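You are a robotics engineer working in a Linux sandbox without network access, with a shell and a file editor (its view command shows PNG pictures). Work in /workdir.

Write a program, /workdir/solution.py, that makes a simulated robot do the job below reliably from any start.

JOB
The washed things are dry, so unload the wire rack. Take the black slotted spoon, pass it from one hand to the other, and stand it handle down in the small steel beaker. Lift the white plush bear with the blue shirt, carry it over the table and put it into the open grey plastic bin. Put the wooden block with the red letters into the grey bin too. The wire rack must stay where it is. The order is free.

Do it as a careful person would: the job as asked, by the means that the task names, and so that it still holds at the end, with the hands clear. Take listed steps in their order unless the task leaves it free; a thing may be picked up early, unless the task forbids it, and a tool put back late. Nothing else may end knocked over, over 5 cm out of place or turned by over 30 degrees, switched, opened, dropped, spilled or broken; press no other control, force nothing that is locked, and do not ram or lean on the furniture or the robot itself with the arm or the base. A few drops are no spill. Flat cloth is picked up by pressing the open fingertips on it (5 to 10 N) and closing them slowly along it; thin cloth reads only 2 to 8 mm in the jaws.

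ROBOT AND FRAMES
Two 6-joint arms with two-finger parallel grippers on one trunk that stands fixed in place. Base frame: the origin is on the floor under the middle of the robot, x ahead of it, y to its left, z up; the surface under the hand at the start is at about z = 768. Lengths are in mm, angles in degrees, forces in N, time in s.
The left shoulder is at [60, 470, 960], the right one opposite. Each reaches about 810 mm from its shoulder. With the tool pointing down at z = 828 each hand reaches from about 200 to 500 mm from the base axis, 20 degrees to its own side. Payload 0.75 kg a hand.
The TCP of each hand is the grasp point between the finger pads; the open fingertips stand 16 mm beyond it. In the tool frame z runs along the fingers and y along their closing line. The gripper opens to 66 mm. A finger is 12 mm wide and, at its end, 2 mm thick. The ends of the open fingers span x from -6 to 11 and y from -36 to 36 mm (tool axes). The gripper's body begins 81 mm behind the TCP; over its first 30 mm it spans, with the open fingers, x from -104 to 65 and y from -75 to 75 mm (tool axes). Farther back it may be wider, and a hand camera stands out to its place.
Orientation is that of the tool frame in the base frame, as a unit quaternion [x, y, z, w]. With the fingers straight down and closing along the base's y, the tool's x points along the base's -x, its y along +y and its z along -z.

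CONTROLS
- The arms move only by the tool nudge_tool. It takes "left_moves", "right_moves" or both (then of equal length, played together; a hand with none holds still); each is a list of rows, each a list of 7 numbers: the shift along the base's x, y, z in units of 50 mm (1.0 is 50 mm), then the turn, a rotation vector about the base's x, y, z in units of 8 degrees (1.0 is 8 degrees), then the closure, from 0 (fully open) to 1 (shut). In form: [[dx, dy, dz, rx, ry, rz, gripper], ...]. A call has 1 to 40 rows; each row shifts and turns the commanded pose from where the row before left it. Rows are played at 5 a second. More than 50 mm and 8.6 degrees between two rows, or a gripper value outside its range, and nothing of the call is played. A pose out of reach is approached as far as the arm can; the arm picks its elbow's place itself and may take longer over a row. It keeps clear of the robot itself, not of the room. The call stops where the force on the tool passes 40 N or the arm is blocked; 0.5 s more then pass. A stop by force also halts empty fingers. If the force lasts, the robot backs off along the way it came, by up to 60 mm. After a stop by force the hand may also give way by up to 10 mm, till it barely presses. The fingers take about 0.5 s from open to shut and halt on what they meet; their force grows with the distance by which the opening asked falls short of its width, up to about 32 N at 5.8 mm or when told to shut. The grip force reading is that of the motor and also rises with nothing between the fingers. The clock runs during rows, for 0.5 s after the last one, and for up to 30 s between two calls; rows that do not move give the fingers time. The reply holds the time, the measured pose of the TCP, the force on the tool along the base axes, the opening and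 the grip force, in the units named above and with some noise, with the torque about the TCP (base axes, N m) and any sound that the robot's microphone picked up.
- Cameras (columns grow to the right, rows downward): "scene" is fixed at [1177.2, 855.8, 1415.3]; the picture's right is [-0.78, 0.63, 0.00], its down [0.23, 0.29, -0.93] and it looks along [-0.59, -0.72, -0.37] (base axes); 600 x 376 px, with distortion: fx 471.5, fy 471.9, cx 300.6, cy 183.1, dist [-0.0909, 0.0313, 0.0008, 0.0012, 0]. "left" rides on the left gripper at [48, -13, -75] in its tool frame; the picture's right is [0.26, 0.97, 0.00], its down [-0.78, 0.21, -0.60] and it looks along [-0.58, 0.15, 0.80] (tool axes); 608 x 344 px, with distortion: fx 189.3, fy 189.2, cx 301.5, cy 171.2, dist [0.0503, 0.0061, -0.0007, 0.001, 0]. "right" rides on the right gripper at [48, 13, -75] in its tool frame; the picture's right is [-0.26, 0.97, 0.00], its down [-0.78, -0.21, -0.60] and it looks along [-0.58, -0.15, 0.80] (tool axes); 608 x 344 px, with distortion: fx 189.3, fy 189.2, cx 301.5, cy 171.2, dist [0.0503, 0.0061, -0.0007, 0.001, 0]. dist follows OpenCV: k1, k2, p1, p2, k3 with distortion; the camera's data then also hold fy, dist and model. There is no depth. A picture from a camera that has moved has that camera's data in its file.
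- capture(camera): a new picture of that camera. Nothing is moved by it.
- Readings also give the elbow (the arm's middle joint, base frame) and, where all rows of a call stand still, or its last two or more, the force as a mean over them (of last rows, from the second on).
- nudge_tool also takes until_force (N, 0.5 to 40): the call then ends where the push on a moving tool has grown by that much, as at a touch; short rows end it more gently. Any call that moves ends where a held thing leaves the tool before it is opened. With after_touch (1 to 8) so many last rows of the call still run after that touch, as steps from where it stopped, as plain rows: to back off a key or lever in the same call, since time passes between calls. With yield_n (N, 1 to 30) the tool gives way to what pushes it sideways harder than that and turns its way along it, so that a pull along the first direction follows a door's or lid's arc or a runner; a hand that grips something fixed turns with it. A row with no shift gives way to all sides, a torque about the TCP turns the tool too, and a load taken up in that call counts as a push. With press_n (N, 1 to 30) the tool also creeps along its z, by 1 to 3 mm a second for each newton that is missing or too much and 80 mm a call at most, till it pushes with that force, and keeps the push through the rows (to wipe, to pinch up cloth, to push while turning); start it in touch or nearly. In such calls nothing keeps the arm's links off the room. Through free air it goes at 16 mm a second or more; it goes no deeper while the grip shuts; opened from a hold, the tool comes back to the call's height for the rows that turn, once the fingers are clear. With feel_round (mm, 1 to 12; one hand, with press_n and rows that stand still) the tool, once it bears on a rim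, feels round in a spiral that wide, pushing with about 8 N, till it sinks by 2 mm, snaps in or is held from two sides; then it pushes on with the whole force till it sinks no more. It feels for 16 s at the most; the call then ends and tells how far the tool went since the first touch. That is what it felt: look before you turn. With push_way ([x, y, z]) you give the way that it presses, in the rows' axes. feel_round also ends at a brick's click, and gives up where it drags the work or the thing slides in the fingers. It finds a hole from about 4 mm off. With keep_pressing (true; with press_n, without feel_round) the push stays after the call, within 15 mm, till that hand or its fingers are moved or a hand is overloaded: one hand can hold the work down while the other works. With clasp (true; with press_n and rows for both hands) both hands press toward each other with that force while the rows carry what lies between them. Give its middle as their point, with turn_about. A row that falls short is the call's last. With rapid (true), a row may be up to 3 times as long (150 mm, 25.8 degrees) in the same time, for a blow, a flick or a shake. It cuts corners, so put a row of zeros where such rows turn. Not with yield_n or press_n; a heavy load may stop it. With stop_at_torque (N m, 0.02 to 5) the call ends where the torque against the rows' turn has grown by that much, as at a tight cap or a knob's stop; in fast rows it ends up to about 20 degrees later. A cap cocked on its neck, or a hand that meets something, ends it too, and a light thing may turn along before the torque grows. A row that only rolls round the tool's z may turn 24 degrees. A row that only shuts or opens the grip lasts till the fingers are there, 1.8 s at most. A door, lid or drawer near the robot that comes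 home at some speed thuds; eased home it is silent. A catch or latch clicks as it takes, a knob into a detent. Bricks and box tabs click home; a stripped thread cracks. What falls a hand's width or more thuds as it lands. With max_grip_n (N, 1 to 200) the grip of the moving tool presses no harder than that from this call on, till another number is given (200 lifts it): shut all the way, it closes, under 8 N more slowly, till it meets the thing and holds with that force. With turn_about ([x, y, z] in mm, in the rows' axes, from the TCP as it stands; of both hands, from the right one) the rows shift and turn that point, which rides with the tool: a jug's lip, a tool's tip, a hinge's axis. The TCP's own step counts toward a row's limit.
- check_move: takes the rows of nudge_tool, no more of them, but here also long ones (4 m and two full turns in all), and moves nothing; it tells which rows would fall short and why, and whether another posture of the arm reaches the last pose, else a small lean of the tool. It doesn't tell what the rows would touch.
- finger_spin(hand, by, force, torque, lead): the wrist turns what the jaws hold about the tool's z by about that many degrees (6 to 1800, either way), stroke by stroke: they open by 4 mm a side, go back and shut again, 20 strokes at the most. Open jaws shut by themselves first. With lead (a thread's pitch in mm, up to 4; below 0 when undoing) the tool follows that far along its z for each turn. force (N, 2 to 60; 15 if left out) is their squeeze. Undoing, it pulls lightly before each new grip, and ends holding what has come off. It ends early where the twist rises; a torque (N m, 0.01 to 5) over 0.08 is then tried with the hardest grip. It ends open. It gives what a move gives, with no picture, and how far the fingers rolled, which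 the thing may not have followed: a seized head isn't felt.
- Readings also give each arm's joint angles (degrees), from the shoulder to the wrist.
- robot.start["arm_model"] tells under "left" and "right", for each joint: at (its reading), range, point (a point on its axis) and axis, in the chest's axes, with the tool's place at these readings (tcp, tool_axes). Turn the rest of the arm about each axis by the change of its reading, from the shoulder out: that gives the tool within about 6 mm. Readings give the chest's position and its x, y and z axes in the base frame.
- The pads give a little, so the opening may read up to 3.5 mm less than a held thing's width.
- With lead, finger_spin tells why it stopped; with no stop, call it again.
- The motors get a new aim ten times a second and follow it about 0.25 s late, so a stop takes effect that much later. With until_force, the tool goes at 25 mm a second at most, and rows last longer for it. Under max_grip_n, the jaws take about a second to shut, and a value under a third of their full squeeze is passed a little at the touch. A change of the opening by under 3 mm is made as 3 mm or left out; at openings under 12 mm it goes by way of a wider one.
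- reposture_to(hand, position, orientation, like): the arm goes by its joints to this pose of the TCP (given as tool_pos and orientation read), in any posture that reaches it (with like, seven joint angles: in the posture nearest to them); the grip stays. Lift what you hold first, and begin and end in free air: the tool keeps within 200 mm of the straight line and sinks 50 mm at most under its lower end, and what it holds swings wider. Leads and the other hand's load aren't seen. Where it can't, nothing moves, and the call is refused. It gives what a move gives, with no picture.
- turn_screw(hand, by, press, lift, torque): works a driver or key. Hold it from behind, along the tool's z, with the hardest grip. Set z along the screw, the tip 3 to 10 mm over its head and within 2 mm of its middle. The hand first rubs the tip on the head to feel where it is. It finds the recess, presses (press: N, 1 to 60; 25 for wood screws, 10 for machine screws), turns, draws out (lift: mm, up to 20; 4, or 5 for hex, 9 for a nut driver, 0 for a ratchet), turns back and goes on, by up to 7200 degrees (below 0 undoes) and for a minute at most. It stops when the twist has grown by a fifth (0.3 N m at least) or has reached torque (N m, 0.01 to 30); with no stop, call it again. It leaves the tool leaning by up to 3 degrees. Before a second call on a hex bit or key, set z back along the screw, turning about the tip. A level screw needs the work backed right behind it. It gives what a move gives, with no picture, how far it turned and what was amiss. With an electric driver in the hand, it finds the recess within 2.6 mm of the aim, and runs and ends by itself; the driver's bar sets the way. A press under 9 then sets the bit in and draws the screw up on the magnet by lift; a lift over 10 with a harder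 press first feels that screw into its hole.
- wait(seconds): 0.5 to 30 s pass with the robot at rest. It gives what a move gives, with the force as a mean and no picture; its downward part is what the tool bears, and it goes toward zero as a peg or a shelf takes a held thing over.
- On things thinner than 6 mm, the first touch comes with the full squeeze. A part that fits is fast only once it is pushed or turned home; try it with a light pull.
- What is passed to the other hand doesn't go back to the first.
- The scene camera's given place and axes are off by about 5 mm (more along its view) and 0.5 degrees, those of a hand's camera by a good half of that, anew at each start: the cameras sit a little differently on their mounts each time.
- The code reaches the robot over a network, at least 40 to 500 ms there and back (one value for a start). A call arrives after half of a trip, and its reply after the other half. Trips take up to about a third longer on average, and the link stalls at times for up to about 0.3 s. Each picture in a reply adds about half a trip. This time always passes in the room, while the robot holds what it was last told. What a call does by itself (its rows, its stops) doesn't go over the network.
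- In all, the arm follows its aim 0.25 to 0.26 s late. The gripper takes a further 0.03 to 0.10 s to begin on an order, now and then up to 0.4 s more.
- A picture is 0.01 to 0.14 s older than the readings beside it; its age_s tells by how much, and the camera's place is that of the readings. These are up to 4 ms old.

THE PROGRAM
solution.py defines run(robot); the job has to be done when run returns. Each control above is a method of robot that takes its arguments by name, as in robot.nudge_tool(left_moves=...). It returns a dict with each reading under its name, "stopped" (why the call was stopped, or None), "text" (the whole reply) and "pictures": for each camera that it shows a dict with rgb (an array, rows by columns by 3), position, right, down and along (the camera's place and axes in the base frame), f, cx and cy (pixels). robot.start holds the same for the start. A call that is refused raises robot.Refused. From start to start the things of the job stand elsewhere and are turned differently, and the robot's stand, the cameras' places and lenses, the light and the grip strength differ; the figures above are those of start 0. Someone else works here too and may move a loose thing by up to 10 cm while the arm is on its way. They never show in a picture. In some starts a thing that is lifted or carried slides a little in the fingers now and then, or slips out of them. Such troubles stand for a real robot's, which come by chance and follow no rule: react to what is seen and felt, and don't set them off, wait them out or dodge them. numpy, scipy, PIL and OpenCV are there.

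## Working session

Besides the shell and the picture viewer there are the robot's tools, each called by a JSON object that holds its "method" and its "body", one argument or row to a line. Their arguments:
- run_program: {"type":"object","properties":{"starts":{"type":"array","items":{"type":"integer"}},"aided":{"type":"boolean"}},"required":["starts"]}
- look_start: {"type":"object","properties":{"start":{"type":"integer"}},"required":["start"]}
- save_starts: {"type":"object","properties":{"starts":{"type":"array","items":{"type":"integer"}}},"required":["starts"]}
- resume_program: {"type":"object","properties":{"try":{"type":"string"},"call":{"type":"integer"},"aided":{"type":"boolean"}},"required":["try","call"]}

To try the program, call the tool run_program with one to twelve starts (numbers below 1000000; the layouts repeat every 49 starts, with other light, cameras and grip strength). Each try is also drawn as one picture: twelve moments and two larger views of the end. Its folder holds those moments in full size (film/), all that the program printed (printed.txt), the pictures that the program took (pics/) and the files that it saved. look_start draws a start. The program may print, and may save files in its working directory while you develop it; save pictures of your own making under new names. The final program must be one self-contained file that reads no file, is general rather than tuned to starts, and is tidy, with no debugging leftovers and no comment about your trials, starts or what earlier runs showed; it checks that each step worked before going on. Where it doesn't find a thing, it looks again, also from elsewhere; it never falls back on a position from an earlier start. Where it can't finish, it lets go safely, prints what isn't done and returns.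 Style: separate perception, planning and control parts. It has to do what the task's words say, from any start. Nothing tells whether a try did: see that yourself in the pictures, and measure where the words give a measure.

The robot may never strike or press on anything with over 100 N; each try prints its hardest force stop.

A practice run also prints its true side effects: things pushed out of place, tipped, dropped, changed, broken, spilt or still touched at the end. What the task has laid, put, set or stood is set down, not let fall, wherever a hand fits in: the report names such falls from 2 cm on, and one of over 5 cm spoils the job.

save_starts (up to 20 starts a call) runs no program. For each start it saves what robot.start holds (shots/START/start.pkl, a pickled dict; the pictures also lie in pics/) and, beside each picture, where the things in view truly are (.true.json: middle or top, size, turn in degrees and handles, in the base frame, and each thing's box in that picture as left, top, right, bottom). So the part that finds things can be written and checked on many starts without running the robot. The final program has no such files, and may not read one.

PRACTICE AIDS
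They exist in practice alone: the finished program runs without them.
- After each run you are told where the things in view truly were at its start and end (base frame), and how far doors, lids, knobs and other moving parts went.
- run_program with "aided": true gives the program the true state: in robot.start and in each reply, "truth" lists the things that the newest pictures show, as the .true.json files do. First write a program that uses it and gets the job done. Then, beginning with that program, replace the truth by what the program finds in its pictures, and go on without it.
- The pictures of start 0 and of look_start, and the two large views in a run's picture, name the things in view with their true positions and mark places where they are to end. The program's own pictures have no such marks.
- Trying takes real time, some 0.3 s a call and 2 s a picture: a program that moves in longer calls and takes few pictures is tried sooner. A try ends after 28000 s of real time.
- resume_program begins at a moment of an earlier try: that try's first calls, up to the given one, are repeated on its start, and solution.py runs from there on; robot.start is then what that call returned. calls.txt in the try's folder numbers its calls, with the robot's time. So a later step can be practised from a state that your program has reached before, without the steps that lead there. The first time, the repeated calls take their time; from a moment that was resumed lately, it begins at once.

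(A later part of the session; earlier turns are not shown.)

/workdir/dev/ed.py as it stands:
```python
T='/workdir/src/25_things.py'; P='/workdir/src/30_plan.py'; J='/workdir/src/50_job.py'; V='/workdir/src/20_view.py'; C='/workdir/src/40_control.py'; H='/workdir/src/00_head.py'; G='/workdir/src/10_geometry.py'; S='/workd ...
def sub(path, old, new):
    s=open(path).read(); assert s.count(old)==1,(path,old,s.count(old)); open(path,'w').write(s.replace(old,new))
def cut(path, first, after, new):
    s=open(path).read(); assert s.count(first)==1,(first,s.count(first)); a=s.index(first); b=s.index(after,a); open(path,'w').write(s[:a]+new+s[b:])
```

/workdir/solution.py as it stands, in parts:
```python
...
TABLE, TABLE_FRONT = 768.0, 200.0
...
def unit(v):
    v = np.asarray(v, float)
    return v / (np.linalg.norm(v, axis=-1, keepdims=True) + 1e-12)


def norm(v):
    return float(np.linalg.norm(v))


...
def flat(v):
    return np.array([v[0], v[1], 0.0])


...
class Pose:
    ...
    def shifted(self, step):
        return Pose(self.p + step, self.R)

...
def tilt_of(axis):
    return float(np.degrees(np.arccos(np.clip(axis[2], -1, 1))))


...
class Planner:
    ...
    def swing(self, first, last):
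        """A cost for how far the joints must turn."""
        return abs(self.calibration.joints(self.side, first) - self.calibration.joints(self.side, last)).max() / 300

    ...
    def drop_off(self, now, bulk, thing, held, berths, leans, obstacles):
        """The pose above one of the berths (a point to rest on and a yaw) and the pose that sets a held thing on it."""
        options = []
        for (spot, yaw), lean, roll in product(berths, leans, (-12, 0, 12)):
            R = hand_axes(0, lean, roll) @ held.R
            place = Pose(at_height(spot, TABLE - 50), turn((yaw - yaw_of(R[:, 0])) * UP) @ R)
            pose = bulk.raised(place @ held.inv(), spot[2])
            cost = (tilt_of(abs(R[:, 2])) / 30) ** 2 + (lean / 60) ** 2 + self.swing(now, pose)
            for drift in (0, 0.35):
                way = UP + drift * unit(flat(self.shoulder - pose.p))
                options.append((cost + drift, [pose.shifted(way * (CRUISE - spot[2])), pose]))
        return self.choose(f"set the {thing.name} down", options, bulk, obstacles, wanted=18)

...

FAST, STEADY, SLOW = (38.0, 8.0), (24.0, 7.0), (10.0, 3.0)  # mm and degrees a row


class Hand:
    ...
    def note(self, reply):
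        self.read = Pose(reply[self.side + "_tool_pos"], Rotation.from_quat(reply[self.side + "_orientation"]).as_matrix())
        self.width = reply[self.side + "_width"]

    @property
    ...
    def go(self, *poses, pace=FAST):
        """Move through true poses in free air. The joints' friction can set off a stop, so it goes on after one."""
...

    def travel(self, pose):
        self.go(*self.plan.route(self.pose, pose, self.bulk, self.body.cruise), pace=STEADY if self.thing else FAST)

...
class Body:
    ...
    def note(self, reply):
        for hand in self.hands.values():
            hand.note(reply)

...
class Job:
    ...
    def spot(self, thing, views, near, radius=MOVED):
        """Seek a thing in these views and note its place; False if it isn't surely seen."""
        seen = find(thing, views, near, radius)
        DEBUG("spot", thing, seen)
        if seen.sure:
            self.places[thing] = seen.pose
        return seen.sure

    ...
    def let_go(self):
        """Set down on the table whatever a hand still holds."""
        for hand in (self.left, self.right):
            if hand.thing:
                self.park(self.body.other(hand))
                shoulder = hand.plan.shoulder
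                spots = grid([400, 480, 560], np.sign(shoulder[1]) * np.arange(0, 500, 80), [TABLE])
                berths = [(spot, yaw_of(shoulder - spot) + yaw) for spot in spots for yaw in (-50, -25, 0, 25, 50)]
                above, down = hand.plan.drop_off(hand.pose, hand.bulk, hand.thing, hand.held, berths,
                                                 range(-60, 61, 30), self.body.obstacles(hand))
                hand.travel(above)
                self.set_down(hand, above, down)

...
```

```bash
cd /workdir && cat src/20_view.py
```

```text
# ---------------------------------------------------------------- perception: pictures

def sample(image, uv):
    """Bilinear lookup at pixel places; zero outside the image."""
    uv = np.asarray(uv, np.float32)
    count = uv.size // 2
    padded = np.full((-(-count // 1024) * 1024 + 1024, 2), -9, np.float32)
    padded[:count] = np.clip(uv.reshape(-1, 2), -9, 9999)
    values = cv2.remap(image, padded.reshape(-1, 1024, 2), None, cv2.INTER_LINEAR)
    return values.reshape(-1, *image.shape[2:])[:count].reshape(uv.shape[:-1] + image.shape[2:])


def blur(image, sigma):
    return cv2.GaussianBlur(np.asarray(image, np.float32), (0, 0), sigma)


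def disc(size):
    return cv2.getStructuringElement(cv2.MORPH_ELLIPSE, (size, size))


def ramp(value, zero, one):
    return np.clip((value - zero) / (one - zero), 0, 1)


def ridges(image, sigma):
    """Scaled second derivatives, from which ridge_strength reads bright lines of any direction."""
    smooth = blur(image, sigma)
    parts = [cv2.Sobel(smooth, cv2.CV_32F, *order) for order in ((2, 0), (1, 1), (0, 2))]
    return np.stack(parts, -1) * np.float32(-sigma ** 2 / 4)


def ridge_strength(ridge, normal):
    nx, ny = normal[..., 0], normal[..., 1]
    return ridge[..., 0] * nx * nx + 2 * ridge[..., 1] * nx * ny + ridge[..., 2] * ny * ny


class View:
    """A picture with its camera's pose, and with the pixels marked that the hands hide."""

    def __init__(self, picture, pose=None):
        self.rgb = np.asarray(picture["rgb"], np.uint8)
        self.focal = np.array([picture["f"], picture.get("fy", picture["f"])], float)
        self.centre = np.array([picture["cx"], picture["cy"]], float)
        self.dist = np.array(picture.get("dist", np.zeros(5)), float)
        axes = np.array([picture[key] for key in ("right", "down", "along")], float).T
        self.pose = pose or Pose(picture["position"], Rotation.from_matrix(axes).as_matrix())
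        self.clear = np.ones(self.rgb.shape[:2], np.float32)

    def project(self, points, pose=None):
        """Pixel places of points; those beside or behind the camera land far outside the picture."""
        local = (pose or self.pose).local(points)
        depth = np.maximum(local[..., 2], np.hypot(local[..., 0], local[..., 1]) / 3 + 1e-6)
        x, y = local[..., 0] / depth, local[..., 1] / depth
        k1, k2, p1, p2, k3 = self.dist
        r2 = x * x + y * y
        radial = 1 + r2 * (k1 + r2 * (k2 + r2 * k3))
        bent = np.stack([x * radial + 2 * p1 * x * y + p2 * (r2 + 2 * x * x),
                         y * radial + p1 * (r2 + 2 * y * y) + 2 * p2 * x * y], -1)
        return bent * self.focal + self.centre

    def ray(self, uv):
        plain = (np.asarray(uv, float) - self.centre) / self.focal
        plain = cv2.undistortPoints(plain.reshape(-1, 1, 2), np.eye(3), self.dist).reshape(-1, 2)
        return unit(np.c_[plain, np.ones(len(plain))] @ self.pose.R.T).reshape(np.shape(uv)[:-1] + (3,))

    def on_level(self, uv, z):
        """Where the pixels' rays reach the height z."""
        ray = self.ray(uv)
        return self.pose.p + ray * (z - self.pose.p[2]) / np.minimum(ray[..., 2:], -1e-3)

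    def hide(self, corners, margin):
        """Mark a convex body as hiding what lies behind it."""
        share = np.linspace(0, 1, 9)[:, None, None, None]
        points = (corners[:, None] * share + corners[None] * (1 - share)).reshape(-1, 3)
        points = points[self.pose.local(points)[:, 2] > 5]
        if len(points) > 2:
            hull = cv2.convexHull(np.clip(self.project(points), -3000, 3000).astype(np.int32))
            cv2.fillConvexPoly(self.clear, hull, 0)
            cv2.polylines(self.clear, [hull], True, 0, 2 * margin + 1)

    def without(self, corners):
        """A copy in which a convex body counts as hidden."""
        view = copy(self)
        view.clear = self.clear.copy()
        view.hide(corners, 2)
        return view

    def sees(self, points):
        return sample(self.clear, self.project(points)) > 0.99

    @cached_property
    def log_rgb(self):
        return np.log(blur(self.rgb, 0.7) + 12)

    @cached_property
    def looks(self):
        """For each pixel, from 0 to 1, how it differs from the wooden table."""
        red, green, blue = np.moveaxis(self.log_rgb, -1, 0)
        tint = blue - red
        wood = red[(tint < -0.65) & (self.clear > 0)]
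        light = red - (np.median(wood) if len(wood) > 500 else np.log(180, dtype=np.float32))
        grey = ramp(tint, -0.7, -0.25) * ramp(tint, 0.6, 0.3)
        dark = np.maximum(grey * ramp(light, -0.2, -0.65), ramp(tint, 0.6, 0.3) * ramp(light, -0.65, -1.1))
        streak = np.maximum(dark, ramp(cv2.morphologyEx(red, cv2.MORPH_BLACKHAT, disc(21)), 0.2, 0.55))
        return {"grey": ramp(tint, -0.7, -0.2), "blue": ramp(tint, 0.2, 0.8), "red": ramp(red - green, 0.25, 0.8),
                "pink": ramp(red - green - 0.6 * np.maximum(green - blue, 0), 0.06, 0.3),
                "pale": ramp(green - blur(green, 6), -0.15, 0.2) * ramp(tint, -0.05, -0.15),
                "white": grey * ramp(light, -0.7, -0.25), "dark": dark, "dark streak": streak,
                "near dark": cv2.dilate(streak, disc(5))}

    @cached_property
    def tabletop(self):
        """The pixels that have the table behind them: those within the hull of all the wood in view."""
        wood = cv2.erode(((self.looks["grey"] < 0.3) * self.clear).astype(np.uint8), disc(9))
        spots = self.on_level(np.r_[[[0, 0]], 2 * np.argwhere(wood[::2, ::2])[:, ::-1]], TABLE)[1:]
        spots = spots[(spots[:, 0] > TABLE_FRONT - 40) & (np.hypot(spots[:, 0], spots[:, 1]) < 1300)]
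        mask = np.zeros_like(self.clear)
        if len(spots) > 2:
            hull = spots[cv2.convexHull(spots[:, :2].astype(np.float32), returnPoints=False).ravel()]
            outline = np.linspace(hull, np.roll(hull, -1, 0), 12, axis=1).reshape(-1, 3)
            cv2.fillPoly(mask, [self.project(outline).round().astype(np.int32)], 1)
        return cv2.dilate(mask, disc(9))

    @cached_property
    def wiry(self):
        """How much greyer than its surroundings a thin thing is."""
        grey = self.log_rgb[..., 2] - self.log_rgb[..., 0]
        return np.minimum(cv2.morphologyEx(grey, cv2.MORPH_TOPHAT, disc(13)), 0.5)


# ---------------------------------------------------------------- perception: the rack as a landmark

class RackFit:
    """A camera's pose, found by laying the rack's wires over its picture."""

    def __init__(self, view, rack, pivot, spread, search):
        self.view, self.pivot, self.prior = view, pivot, np.diag(np.asarray(spread, float) ** -2)
        self.points, self.tangents = rack.apply(RACK_POINTS), RACK_TANGENTS @ rack.R.T
        self.ridges = {sigma: ridges(view.wiry, sigma) for sigma in (1.5, 2.5)}
        guesses = [np.zeros(6)] + (self.rough_turns() if search else [])
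        self.score, self.seen, twist, information = max(map(self.refine, guesses), key=lambda fit: fit[0])
        self.pose = view.pose.twisted(twist, pivot)
        lever = np.eye(6)
        lever[3:, :3] = np.radians(np.cross(np.eye(3), self.pose.p - pivot)).T
        self.covariance = lever @ np.linalg.inv(information) @ lever.T
        self.good = self.score > max(75, (0.42 if search else 0.45) * self.seen)

    def place(self, twist, points):
        return self.view.project(points, self.view.pose.twisted(twist, self.pivot))

    def wires(self, twist):
        """Which points are in view, their pixels, and the normals of the wires there."""
        uv = self.place(twist, self.points)
        along = unit(self.place(twist, self.points + self.tangents) - uv)
        seen = np.flatnonzero(sample(self.view.clear, uv) > 0.99)
        return seen, uv[seen], along[seen, ::-1] * [-1, 1]

    def rough_turns(self):
        seen, uv, normal = (part[::2] for part in self.wires(np.zeros(6)))
        slopes = np.stack([self.place(step, self.points[seen]) - uv for step in np.eye(6)[:3]])
        turns = grid(*[np.arange(-11, 11.1)] * 3)
        ridge = sample(ridges(self.view.wiry, 3.0) * self.view.clear[..., None], uv + np.tensordot(turns, slopes, 1))
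        score = np.clip(ridge_strength(ridge, normal), 0, 0.05).sum(1)
        return [np.r_[best, 0, 0, 0] for best in peaks(turns, score, apart=2.5, count=4)]

    def refine(self, twist):
        for span, sigma in ((8, 2.5), (6, 2.5), (5, 1.5), (4, 1.5), (3, 1.5), (2.5, 1.5), (2.5, 1.5)):
            seen, uv, normal = self.wires(twist)
            offsets = np.arange(-span, span + 0.01, 0.25)
            strength = ridge_strength(sample(self.ridges[sigma], uv[:, None] + offsets[:, None] * normal[:, None]),
                                      normal[:, None])
            best = (strength * np.exp(-0.5 * (offsets / span) ** 2)).argmax(1)
            peak = strength[np.arange(len(seen)), best]
            weight = np.minimum(peak / 0.06, 1) * (peak > 0.015) * (abs(offsets[best]) < span)
            target, points = uv + offsets[best, None] * normal, self.points[seen]
            for _ in range(2):
                miss, *moved = (((self.place(twist + step, points) - target) * normal).sum(1)
                                for step in np.r_[np.zeros((1, 6)), 0.1 * np.eye(6)])
                slope = (np.array(moved) - miss) / 0.1
                trust = weight / (1 + (4 * miss / span) ** 2)
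                information = (slope * trust) @ slope.T + self.prior
                twist = twist - np.linalg.solve(information, slope @ (trust * miss) + self.prior @ twist)
        return (weight * np.exp(-miss ** 2 / 2)).sum(), len(seen), twist, information


def peaks(places, scores, apart, count):
    """The best-scoring places that differ by more than apart in some coordinate."""
    found = []
    for index in np.argsort(-scores)[:2000]:
        if all((abs(places[index] - other) > apart).any() for other in found):
            found.append(places[index])
            if len(found) == count:
                break
    return found


def rack_candidates(view):
    """Likely poses of the rack, from a search over the table in front of the robot."""
    cell, low, size, border = 3.0, np.array([-100.0, -750.0]), (370, 500), 75
    places = low + cell * np.moveaxis(np.indices(size), 0, -1)
    levels = {}
    for height in (5, 108):
        uv = view.project(np.dstack([places, np.full(size, TABLE + height)]))
        levels[height] = ridges(sample(view.wiry * view.clear, uv).T, 1.8).transpose(1, 0, 2)
    level = abs(RACK_TANGENTS[:, 2]) < 0.1
    poses, scores = [], []
    for yaw in np.arange(-90, 90, 3.0):
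        R, total, strengths = turn(yaw * UP), 0, {}
        for point, tangent in zip(RACK_POINTS[level][::2], RACK_TANGENTS[level][::2]):
            kind = (5 if point[2] < 50 else 108, abs(tangent[0]) > 0.5)
            if kind not in strengths:
                strengths[kind] = np.clip(ridge_strength(levels[kind[0]], R[:, int(kind[1])]), 0, 0.05)
            i, j = border + np.round((R @ point)[:2] / cell).astype(int)
            total = total + strengths[kind][i:i + size[0] - 2 * border, j:j + size[1] - 2 * border]
        i, j = np.unravel_index(total.argmax(), total.shape)
        poses.append([*places[i + border, j + border], yaw])
        scores.append(total.max())
    best = peaks(np.array(poses), np.array(scores), apart=np.array([15, 15, 8]), count=3)
    return [Pose([x, y, TABLE], turn(yaw * UP)) for x, y, yaw in best]


def find_rack(view, least):
    """The rack's pose and the pose that the view then has; None if less than this share of its wires show."""
    fits = [(RackFit(view, rack, view.pose.p, [0.4, 0.4, 3, 30, 30, 4], search=False), rack)
            for rack in rack_candidates(view)]
    fit, rack = max(fits, key=lambda pair: pair[0].score)
    if fit.score < max(60, least * fit.seen):
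        return None
    # A camera's place and bearing are known better than where its rays meet the table.
    back = view.pose.minus(fit.pose) * [0, 0, 1, 1, 1, 0]
    return rack.twisted(back, fit.pose.p), fit.pose.twisted(back)


def fingertip_corners(view, outline):
    """The two corners of a dark fingertip that is expected near this outline, or None."""
    expected = view.project(outline)
    inside, edges = expected.mean(0), []
    for a, b, count in zip(expected[:-1], expected[1:], (20, 6, 20)):
        normal = unit(b - a)[::-1] * [-1, 1]
        share = (np.arange(count)[:, None] + 1.5) / (count + 2)
        edges.append((a + share * (b - a), normal * np.sign(normal @ (a - inside))))
    red = blur(view.rgb[..., 0], 0.6)
    capped, shifts = np.minimum(red, 130), grid(*[np.arange(-16, 17)] * 2)[:, None]
    contrast = sum((sample(capped, uv + shifts + 2 * n) - sample(capped, uv + shifts - 2 * n)).sum(1) for uv, n in edges)
    lines = []
    for uv, normal in edges:
        across = uv[:, None] + shifts[contrast.argmax()] + np.arange(-4, 4.01, 0.1)[:, None] * normal
        rise = sample(red, across + 0.7 * normal) - sample(red, across - 0.7 * normal)
        sharp = rise.max(1) > 15
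        if sharp.mean() < 0.7:
            return None
        found = across[np.arange(len(uv)), rise.argmax(1)][sharp].astype(np.float32)
        dx, dy, x, y = cv2.fitLine(found, cv2.DIST_HUBER, 0.3, 0.01, 0.01).ravel()
        lines.append(np.cross([x, y, 1], [dx, dy, 0]))
    corners = np.cross(lines[:2], lines[1:])
    corners = corners[:, :2] / (corners[:, 2:] + 1e-12)
    return corners if norm(np.diff(corners - expected[1:3], axis=0)) < 3 else None


class Calibration:
    """A Kalman filter for how the hands and their cameras truly lie, given the readings."""

    BASE = [0.3, 0.3, 1.5, 12, 12, 3]
    JOINTS, SAG, FOOT, MOUNT = [1.5, 1.5, 1.5, 3, 3, 3], [0.7], [0.4] * 3 + [2.5] * 3, [0.35] * 3 + [3] * 3
    PLAY = np.diag([0.25] * 3 + [1.0] * 3) ** 2
    DRIFT = np.diag([0, 0, 0.05, 0.4, 0.4, 0] + 2 * ([0.05] * 7 + [0] * 12)) ** 2

    def __init__(self, arms):
        self.arms = arms
        spread = np.array(self.BASE + 2 * (self.JOINTS + self.SAG + self.FOOT + self.MOUNT))
        self.covariance = np.diag(spread ** 2)
        self.adopt(np.zeros(len(spread)))

    def adopt(self, state):
        self.state, self.adopted = state, {side: self.parts(side, state) for side in SIDES}

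    def parts(self, side, state=None):
        """The transform of the arm's foot, its joint offsets, its sag, and its camera's mount."""
        if state is None:
            return self.adopted[side]
        joints, sag, foot, mount = np.split(state[6:].reshape(2, -1)[SIDES.index(side)], [6, 7, 13])
        foot = Pose().twisted(foot, self.arms[side].shoulder).twisted(state[:6], np.array([400, 0, TABLE]))
        return foot, joints, sag[0], camera_mount(side).twisted(mount)

    def offsets(self, side, pose, joints, sag):
        return joints + sag * (norm(flat(pose.p - self.arms[side].shoulder)) / 250 - 2) * np.eye(6)[1]

    def true(self, side, read, state=None):
        arm, (foot, joints, sag, _) = self.arms[side], self.parts(side, state)
        return foot @ arm.forward(arm.inverse(read) + self.offsets(side, read, joints, sag))

    def joints(self, side, true):
        """The joint angles that are read where the hand truly has this pose."""
        foot, joints, sag, _ = self.parts(side)
        pose = foot.inv() @ true
        return self.arms[side].inverse(pose) - self.offsets(side, pose, joints, sag)

    def reading(self, side, true):
        return self.arms[side].forward(self.joints(side, true))

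    def mount(self, side, state=None):
        return self.parts(side, state)[3]

    def camera(self, side, read, state=None):
        return self.true(side, read, state) @ self.mount(side, state)

    def slope(self, function, state):
        here = function(state)
        return here, np.array([function(state + 0.05 * step) - here for step in np.eye(len(state))]).T / 0.05

    def doubt(self, side, read):
        """How many degrees the camera's axes may still be off."""
        expected = self.camera(side, read)
        _, slope = self.slope(lambda state: self.camera(side, read, state).minus(expected)[:3], self.state)
        return float(np.sqrt(np.trace(slope @ self.covariance @ slope.T)))

    def update(self, miss, noise):
        """Take in a measurement, given as a function of the state that should be zero; False if it is absurd."""
        state = self.state
        for _ in range(2):
            here, slope = self.slope(miss, state)
            surprise, spread = slope @ (state - self.state) - here, slope @ self.covariance @ slope.T + noise
            gain = self.covariance @ slope.T @ np.linalg.inv(spread)
            state = self.state + gain @ surprise
        if surprise @ np.linalg.solve(spread, surprise) > 60:
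            return False
        self.covariance = self.covariance - gain @ slope @ self.covariance
        self.adopt(state)
        return True

    def learn_mount(self, side, view, width):
        """Learn the camera's mount from where the fingertips show."""
        for sign in (-1, 1):
            outline = fingertip_outline(sign, width)
            corners = fingertip_corners(view, view.pose.apply(self.mount(side).local(outline)))
            if corners is not None:
                self.update(lambda state: (view.project(outline[1:3], self.mount(side, state)) - corners).ravel(),
                            0.8 ** 2 * np.eye(4))

    def learn_pose(self, side, read, fit):
        """Learn from a camera's pose as it was fitted to the rack; False if the two don't agree."""
        self.covariance = self.covariance + self.DRIFT
        return self.update(lambda state: self.camera(side, read, state).minus(fit.pose), fit.covariance + self.PLAY)
```

```bash
cd /workdir && cat src/25_things.py
```

```text
# ---------------------------------------------------------------- perception: the things

def circle(count):
    return np.array([heading(yaw) for yaw in np.arange(count) * 360 / count])


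def edge(look, points, outward, slack, depth=np.inf, weight=1.0):
    """Probes across an outline: just inside it the picture should have the look, just outside not."""
    return look, points - outward * np.minimum(slack, depth), points + outward * slack, weight


def ball_edge(look, middle, radii, eye, slack, count):
    toward = unit((eye - middle) / radii)
    across = unit(np.cross(toward, [1.0, 0.01, 0.0]))
    ring = circle(count)
    outline = (ring[:, :1] * across + ring[:, 1:2] * np.cross(toward, across)) * radii
    return edge(look, middle + outline, unit(outline), slack, depth=20)


def ball_skin(middle, radii):
    directions = grid(*[np.linspace(-1, 1, 7)] * 3)
    return middle + unit(directions[abs(directions).max(1) == 1]) * radii


# A way to take a thing: the point between the pads, the yaw toward which the hand may lean, and its largest roll.
Grip = namedtuple("Grip", "cost point yaw roll leans", defaults=[range(-56, 57, 8)])


class Thing:
    """What is known of a thing beforehand, in its own frame.

    look: how the picture looks at its origin      rest: the origin's height over the table
    period: the yaw after which it looks the same  cell: the steps of a search, in mm and degrees
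    wobble: the roll, pitch and rise it may have   clearly: the contrast that its outline must have
    pieces: its convex parts, as surface points    distance: from how far it is best looked at
    widths: what the gripper may read holding it
    probes(eye, slack): pairs of places on both sides of its outline, as it is seen from there
    grips(): for each way to take it a cost, the point, the yaw of the closing line, and the largest roll
    berths(): the spots and yaws at which it may lie in the bin
    """

    wobble, stances, core, plain = (0, 0, 0), [(0, 0)], 1.0, True
    leans, opening, sink, leeway = (-12, 0, 15, 30, 45, 60), OPENING, 0, 18

    def mask(self, view):
        """The pixels that tell something about it."""
        return view.clear * view.tabletop if self.plain else view.clear

    @cached_property
    def skin(self):
        return np.concatenate(self.pieces)

    def apart(self, pose, other):
        """How far it lies apart in two poses."""
        return norm(pose.p - other.p)

    def seated(self, pose, width):
        """Its pose in the tool frame after the fingers have closed on it to this width."""
        return pose


class Beaker(Thing):
    """The origin is the middle of its mouth."""
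    name, look, rest, period, cell, clearly, distance = "beaker", "dark", 100.0, 0, (7, 0), 0.6, 250
    floor, leans = 3.0, (15, 30, 45, 60)
    pieces = [np.concatenate([26 * circle(18) - UP * depth for depth in range(0, 101, 10)])]

    def probes(self, eye, slack):
        ring = circle(20)
        return [edge("dark", 24 * ring, ring, slack + 1), ("dark", 8 * ring[::2], (27 + slack) * ring[::2], 1.0)]


class Bin(Thing):
    """The origin is the middle of its rim; x runs along it."""
    name, look, rest, period, cell, clearly, distance = "bin", "grey", 75.0, 180, (16, 9), 0.42, 370
    floor, half = 4.0, np.array([130, 95, 0])
    rim, along = map(np.array, zip(*bent_wire(half * [(1, 1, 0), (-1, 1, 0), (-1, -1, 0), (1, -1, 0)], [16] * 4, 9)))
    outward = np.cross(along, UP)
    wall = -12 * outward - rest * UP
    pieces = [(rim - 3 * outward + np.linspace(0, 1, 8)[:, None, None] * wall).reshape(-1, 3)]

    def probes(self, eye, slack):
        rim, outward, wall = self.rim[::2], self.outward[::2], self.wall[::2]
        faces_eye = ((eye - rim) * np.cross(wall, self.along[::2])).sum(-1, keepdims=True) > 0
        sight = unit(eye - rim)
        outward = unit(outward - (outward * sight).sum(-1, keepdims=True) * sight)
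        return [edge("grey", rim + wall * faces_eye, outward, slack)]

    def holds(self, pose, point):
        return (abs(pose.local(point)) < self.half - 10)[:2].all()

    def apart(self, pose, other):
        return min(np.linalg.norm(pose.apply(self.rim) - other.apply(way * self.rim), axis=1).max() for way in (1, -1))


class Block(Thing):
    """A cube; each face has a red frame, a pale band and a red sign."""
    name, look, rest, period, cell, clearly, distance = "block", "pink", 17.0, 90, (2, 15), 0.42, 220
    wobble, widths, plain, opening, sink = (5, 5, 3), (28, 39), False, 55, -2
    pieces = [17 * grid(*[np.linspace(-1, 1, 4)] * 3)]
    faces = [turn(rotvec) for rotvec in ([0, 0, 0], [90, 0, 0], [-90, 0, 0], [0, 90, 0], [0, -90, 0])]
    square = np.array([turn(yaw * UP) @ [1, share, 0] for yaw in range(0, 360, 90) for share in (-0.75, 0, 0.75)])

    def probes(self, eye, slack):
        probes = []
        for R in self.faces:
            frame, band = ((half * self.square + 17 * UP) @ R.T for half in (14.5, 10.8))
            weight = 5.5 * np.maximum(unit(eye - 17 * R[:, 2]) @ R[:, 2] - 0.2, 0)
            probes += [("red", frame, band, weight), ("pale", band, frame, weight)]
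        return probes

    def grips(self):
        return [Grip(abs(skew) / 15, (0, 0, 0), yaw + skew, 18) for yaw in range(0, 360, 90) for skew in (-7, 0, 7)]

    def berths(self):
        return list(product(grid([-85, 85], [-36, -18, 0, 18, 36], [0]), range(0, 360, 90)))

    def seated(self, pose, width):
        return centred(pose, np.eye(3)[abs(pose.R[1]).argmax()], np.zeros(3))


class Bear(Thing):
    """The origin is in its neck; x runs from the head to the feet."""
    name, look, rest, period, cell, clearly, distance = "bear", "grey", 34.0, 360, (9, 18), 0.55, 260
    wobble, widths, core, plain, sink = (0, 6, 5), (2, 55), 0.88, False, 3
    head, head_size = np.array([-33.0, 0, 2]), np.array([35.0, 38, 34])
    shirt, shirt_size = np.array([26.0, 0, 0]), np.array([28.0, 37, 26])
    ears = [ball_skin([-60, y, 0], [14] * 3)[::4] for y in (-34, 34)]
    pieces = [np.concatenate([ball_skin(head, head_size + 2)] + ears), ball_skin([30, 0, 0], [30, 54, 30]),
              ball_skin([68, 0, 2], [24, 32, 22])]

    def probes(self, eye, slack):
        return [ball_edge("white", self.head, self.head_size, eye, slack + 2, 20),
                ball_edge("blue", self.shirt, self.shirt_size, eye, slack + 7, 20)]

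    def grips(self):
        return [Grip(abs(skew) / 20, (2, 0, 0), yaw + skew, 12) for yaw in (0, 180) for skew in (-15, 0, 15)]

    def berths(self):
        return [(turn(yaw * UP) @ [x, y, 0], yaw) for yaw in (0, 180) for x in (-28, 8) for y in (-10, 10)]


class Spoon(Thing):
    """The origin is on the handle, near the head; x runs toward the head, z stands on its face."""
    name, look, rest, period, cell, clearly, distance = "spoon", "dark", 11.0, 360, (4, 4), 0.6, 270
    wobble, widths, opening, sink, leeway = (12, 12, 7), (0.3, 36), 42, 6, 7
    stances = [(roll, 0) for roll in (0, 90, 180, 270)] + [(0, pitch) for pitch in (-60, -40, -20, 20, 40, 60)]
    end = np.array([-100.0, 0, 0])
    handle, section = grid(np.arange(-92, 20, 10), [0], [0]), np.array([1, 1, 0.58])
    girth = np.interp(handle[:, :1], [-92, -75, 18], [4.6, 5.3, 3.6])
    dome, dome_size = Pose([66, 0, -5], turn([0, 4.3, 0])), np.array([41, 20.5, 9.5])  # the head: half an ellipsoid
    pieces = [grid(np.arange(-100, 25, 8), [-5, 5], [-4, 4]),
              dome.apply(np.r_[circle(18), unit(circle(12) + 1.5 * UP)] * dome_size)]
    bowl = Pose([77, 0, 4], turn([0, 9, 0]))  # where the head is taken, flat between the pads

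    def probes(self, eye, slack):
        across = unit(np.cross(eye - self.handle, [1.0, 0, 0]))
        girth = self.girth * np.linalg.norm(across * self.section, axis=-1, keepdims=True)
        sides = [edge("dark streak", self.handle + way * girth, way, slack, girth) for way in (across, -across)]
        onward = unit(np.cross(eye - self.end, across[:, :1]))
        middle = self.end + [4, 0, 0]
        reach = 4 * np.linalg.norm(onward * self.section, axis=-1, keepdims=True)
        tip = middle + onward * reach + across[:, :1] * [[-1], [0], [1]]
        return sides + [edge("dark streak", tip, onward, 1.5 * slack, weight=2.0), self.head_edge(eye, slack)]

    def head_edge(self, eye, slack):
        sight, (cos, sin, _) = self.dome.local(eye), circle(18).T[..., None]
        toward = unit(sight / self.dome_size)
        across = unit(np.cross(UP + [1e-3, 0, 0], toward))
        upward = np.cross(toward, across)
        upward = np.where(sin > 0, upward, unit(upward * [1, 1, 0]))
        outline, along = (cos * across + sin * upward) * self.dome_size, (cos * upward - sin * across) * self.dome_size
        outward = unit(np.cross(along, sight)) @ self.dome.R.T
        return edge("dark", self.dome.apply(outline), outward, slack, depth=4, weight=outline[..., 0] > -39)

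    def grips(self):
        return [Grip(abs(x + 58) / 30, (x, 0, 0), yaw, 9) for yaw in (0, 180) for x in range(-88, -27, 15)]

    def neck_grips(self):
        """Grips from the head's side, which leave the handle free for the beaker."""
        return [Grip(-1.5, (16, 0, 0), 180, 9, range(32, 57, 8)), Grip(-1.5, (16, 0, 0), 0, 9, range(-56, -31, 8))]

    def by_head(self, held):
        return held.local(PAD)[0] > 45

    def by_handle(self, held):
        return held.local(PAD)[0] < 0

    def seated(self, pose, width):
        if self.by_head(pose):
            return centred(pose, self.bowl.R[:, 2], self.bowl.p)
        # The handle is oval and may roll between the pads; the width tells which way it lies.
        axis = 2 if width < 1.2 * np.interp(pose.local(PAD)[0], self.handle[:, 0], self.girth[:, 0]) else 1
        if abs(pose.R[1, axis]) < abs(pose.R[1, 3 - axis]):
            pose = pose @ Pose(R=turn([90, 0, 0]))
        return centred(pose, np.eye(3)[axis], np.zeros(3))


class StandingSpoon(Spoon):
    """Only its head shows over the beaker, turned any way."""
    spine = grid(np.arange(25, 100, 6), [0], [0])

    def probes(self, eye, slack):
        across = unit(np.cross(eye - self.spine, [1.0, 0, 0]))
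        return [("near dark", self.spine + way, self.spine + 34 * way, 1.0) for way in (across, -across)]


BEAKER, BIN, BLOCK, BEAR, SPOON = Beaker(), Bin(), Block(), Bear(), Spoon()


def centred(pose, axis, point):
    """A pose in the tool frame, moved so that an axis of it is the closing line and a point is between the pads."""
    axis = pose.R @ axis
    pose = pose.twisted(np.r_[np.degrees(np.cross(axis * np.sign(axis[1]), [0, 1, 0])), 0, 0, 0], PAD)
    return pose.shifted([0, -pose.apply(point)[1], 0])


class Search:
    """Lays a thing's outline over pictures. A guess is a roll, pitch, yaw and shift that act between base and offset."""

    def __init__(self, thing, sights, offset=Pose()):
        self.thing, self.sights, self.offset = thing, sights, offset

    def frames(self, guesses):
        R = Rotation.from_euler("xyz", guesses[:, :3], degrees=True).as_matrix()
        return guesses[:, None, 3:] + (R @ self.offset.p)[:, None], R @ self.offset.R

    def contrast(self, guesses, slack):
        """For each view and guess, the contrast along the outline and the share of the outline that shows."""
        p, R = self.frames(guesses)
        results = []
        for view, base in self.sights:
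            camera, mask = base.inv() @ view.pose, self.thing.mask(view)
            eye = (camera.p - p) @ R
            reach = np.maximum(slack, 1.2 * np.linalg.norm(eye, axis=-1, keepdims=True) / view.focal[0])
            sums = count = 0
            for look, inside, outside, weight in self.thing.probes(eye, reach):
                inside, outside = (view.project(points @ R.transpose(0, 2, 1) + p, camera) for points in (inside, outside))
                seen = sample(mask, inside) * sample(mask, outside)
                step = sample(view.looks[look], inside) - sample(view.looks[look], outside)
                sums, count = sums + (weight * np.array([seen * step, seen])).sum(-1), count + seen.shape[-1]
            results.append(sums / count)
        return np.stack(results, 1)

    def best(self, seeds, steps, spread):
        """Climb from the best seeds; spread tells how far each part of a guess is likely to lie from zero."""
        def score(guesses, slack):
            chunks = np.array_split(guesses, len(guesses) // 4000 + 1)
            return np.concatenate([self.contrast(chunk, slack)[0].sum(0) for chunk in chunks]) - 0.01 * (
                (guesses / np.maximum(spread, 1e-6)) ** 2).sum(1)

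        rng, coarse = np.random.default_rng(0), 0.8 * max(steps[3:])
        guesses = np.array(peaks(seeds, score(seeds, coarse), apart=2.5 * np.maximum(steps, 1), count=10))
        for scale in np.repeat(0.75 ** np.arange(8), 2):
            noise = rng.normal(size=(len(guesses), 20, 6)) * steps * scale
            trials = guesses[:, None] + np.concatenate([noise, -noise], 1)
            scores = score(trials.reshape(-1, 6), coarse * scale).reshape(len(guesses), -1)
            guesses = np.take_along_axis(trials, np.argsort(-scores)[:, :5, None], 1).mean(1)
        best = guesses[[score(guesses, 1.5).argmax()]]
        ((p,),), (R,) = self.frames(best)
        totals, shares = self.contrast(best, 1.5)[..., 0]
        view, base = self.sights[totals.argmax()]
        return Sighting(self.thing, Pose(p, R), totals, shares, view.sees((base @ Pose(p, R)).apply(self.thing.skin)).mean())


class Sighting:
    """A thing's likeliest pose, judged in the view that shows it best; second is the next view's contrast."""

    def __init__(self, thing, pose, totals, shares, in_view):
        self.pose, self.total, self.shown, self.in_view = pose, totals.sum(), shares[totals.argmax()], in_view
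        self.contrast = totals.max() / max(self.shown, 0.6)
        self.second = np.sort(np.r_[0, totals / np.maximum(shares, 0.5)])[-2]
        self.fits = self.contrast > 0.72 * thing.clearly
        self.sure = self.contrast > thing.clearly and in_view > 0.8


def find(thing, views, near, radius, stance=(0, 0)):
    """The best match for a thing that rests on the table, at about this roll and pitch, within the radius of a place."""
    stance, (step, yaw_step) = Pose(R=turn([0, stance[1], 0]) @ turn([stance[0], 0, 0])), thing.cell
    raised = thing.skin[:, 2].min() - stance.apply(thing.skin)[:, 2].min()
    base = Pose(at_height(near, TABLE + thing.rest + raised))
    places = grid(*[np.arange(-radius, radius + 1, step)] * 2, [0])
    places = places[(np.linalg.norm(places, axis=1) <= radius) & (base.apply(places)[:, 0] > TABLE_FRONT)]
    likely, yaws = 0, np.arange(0, thing.period, yaw_step) if thing.period else [0]
    for view in views:
        look = view.looks[thing.look] * thing.mask(view)
        likely = likely + sample(cv2.dilate(look, disc(3)) + blur(look, 7), view.project(base.apply(places)))
    places = places[np.argsort(-likely)[:min(max((likely > 0.6).sum(), 6000 // len(yaws)), 1000)]]
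    seeds = np.concatenate([np.c_[np.tile([0, 0, yaw], (len(places), 1)), places] for yaw in yaws])
    roll, nod, height = thing.wobble
    found = Search(thing, [(view, base) for view in views], stance).best(
        seeds, np.array([roll / 2, nod / 2, yaw_step / 1.5, step / 1.2, step / 1.2, height / 2]),
        np.array([roll, nod, np.inf, np.inf, np.inf, height]))
    found.pose = base @ found.pose
    return found


def follow(thing, sights, pose, spread, pivot=(0, 0, 0)):
    """The best match near a pose, which is in the frame that comes with each view. Spread and pivot are in its axes."""
    centre, spread = pose @ Pose(pivot), np.array(spread, float)
    seeds = np.r_[np.zeros((1, 6)), np.random.default_rng(0).normal(size=(4000, 6)) * spread]
    found = Search(thing, [(view, base @ centre) for view, base in sights], Pose(pivot).inv()).best(
        seeds, np.minimum(spread / 2, [8, 3, 3, 4, 4, 4]), spread)
    found.pose = centre @ found.pose
    return found


def find_standing(views, beaker):
    """The best match for the spoon as it leans in the beaker, handle down."""
    views, base = [view.without(beaker.apply(BEAKER.skin[::5])) for view in views], Pose(beaker.p - 50 * UP)
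    seeds = grid([0], np.arange(-84, -58, 2), np.arange(0, 360, 4), [0], [0], [0])
    found = Search(StandingSpoon(), [(view, base) for view in views], Pose([53, 0, 0])).best(
        seeds, np.array([0, 2, 4, 3, 3, 2]), np.array([0, np.inf, np.inf, 5, 5, 3]))
    found.pose = base @ found.pose
    return found
```

```bash
cd /workdir && cat > /tmp/e.py <<'E'
import sys; sys.path.insert(0,'dev')
from ed import *
sub(C,'''        self.width = reply[self.side + "_width"]
''','''        self.width, self.angles = reply[self.side + "_width"], list(reply[self.side + "_joint angles"])
''')
sub(C,'''    def travel(self, pose):
        self.go(''','''    def bend_elbow(self):
        """Draw the hand in by the joints: on a straight path, a stretched elbow could fold the wrong way."""
        aim = self.read.shifted(40 * unit(flat(self.plan.shoulder - self.read.p)))
        self.body.note(self.body.robot.reposture_to(
            hand=self.side, position=aim.p.tolist(), orientation=Rotation.from_matrix(aim.R).as_quat().tolist(),
            like=self.angles[:3] + [60] + self.angles[4:]))
        self.aim = aim if norm(aim.p - self.read.p) < 20 else self.read

    def travel(self, pose):
        if self.angles[3] < STRETCHED:
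            self.bend_elbow()
        self.go(''')
sub(C,'''# mm and degrees a row
''','''# mm and degrees a row
STRETCHED = 20.0  # the elbow reads less than this when the arm is about straight
''')
sub(P,'''            cost = (tilt_of(abs(R[:, 2])) / 30) ** 2 + (lean / 60) ** 2 + self.swing(now, pose)
''','''            fall = max((pose @ held).p[2] - spot[2] - thing.rest, 0)
            cost = norm([tilt_of(abs(R[:, 2])) / 30, lean / 60, min(fall / 15, 2)]) ** 2 + self.swing(now, pose)
''')
sub(J,'''np.arange(0, 500, 80), [TABLE])''','''np.arange(0, 700, 80), [TABLE])''')
sub(J,'''range(-60, 61, 30), self''','''range(-60, 61, 15), self''')
E
python /tmp/e.py && dev/build.sh dev/logwrap.py && cat dev/build.sh && grep -n "FAULT" solution.py | head
```

```text
#!/bin/bash
# build.sh [extra files...] : joins src/*.py (and extras) into solution.py; with no extras the DEBUG lines are dropped
cd /workdir
if [ $# -eq 0 ]; then cat src/[0-9]*.py | grep -v '^ *DEBUG(' > solution.py; else cat src/[0-9]*.py "$@" > solution.py; fi
(cat src/[0-9]*.py; echo; echo 'def DEBUG(*a): pass') > dev/core.py
1720:VIEWS = []; EVENTS = []; _G = {}; _LINES = []; FAULTS = None
1725:    if m and np.abs(np.array(eval(m[1])) - eval(m[2])).max() > (4 if 'rack' in l or 'beaker' in l or 'bin' in l else 24) or (not l.startswith(' ') and not l.startswith('cpu')) or 'FAULT' in l or 'rack moved' in l or 'text:' in l:
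1811:            if FAULTS: FAULTS(job)
```

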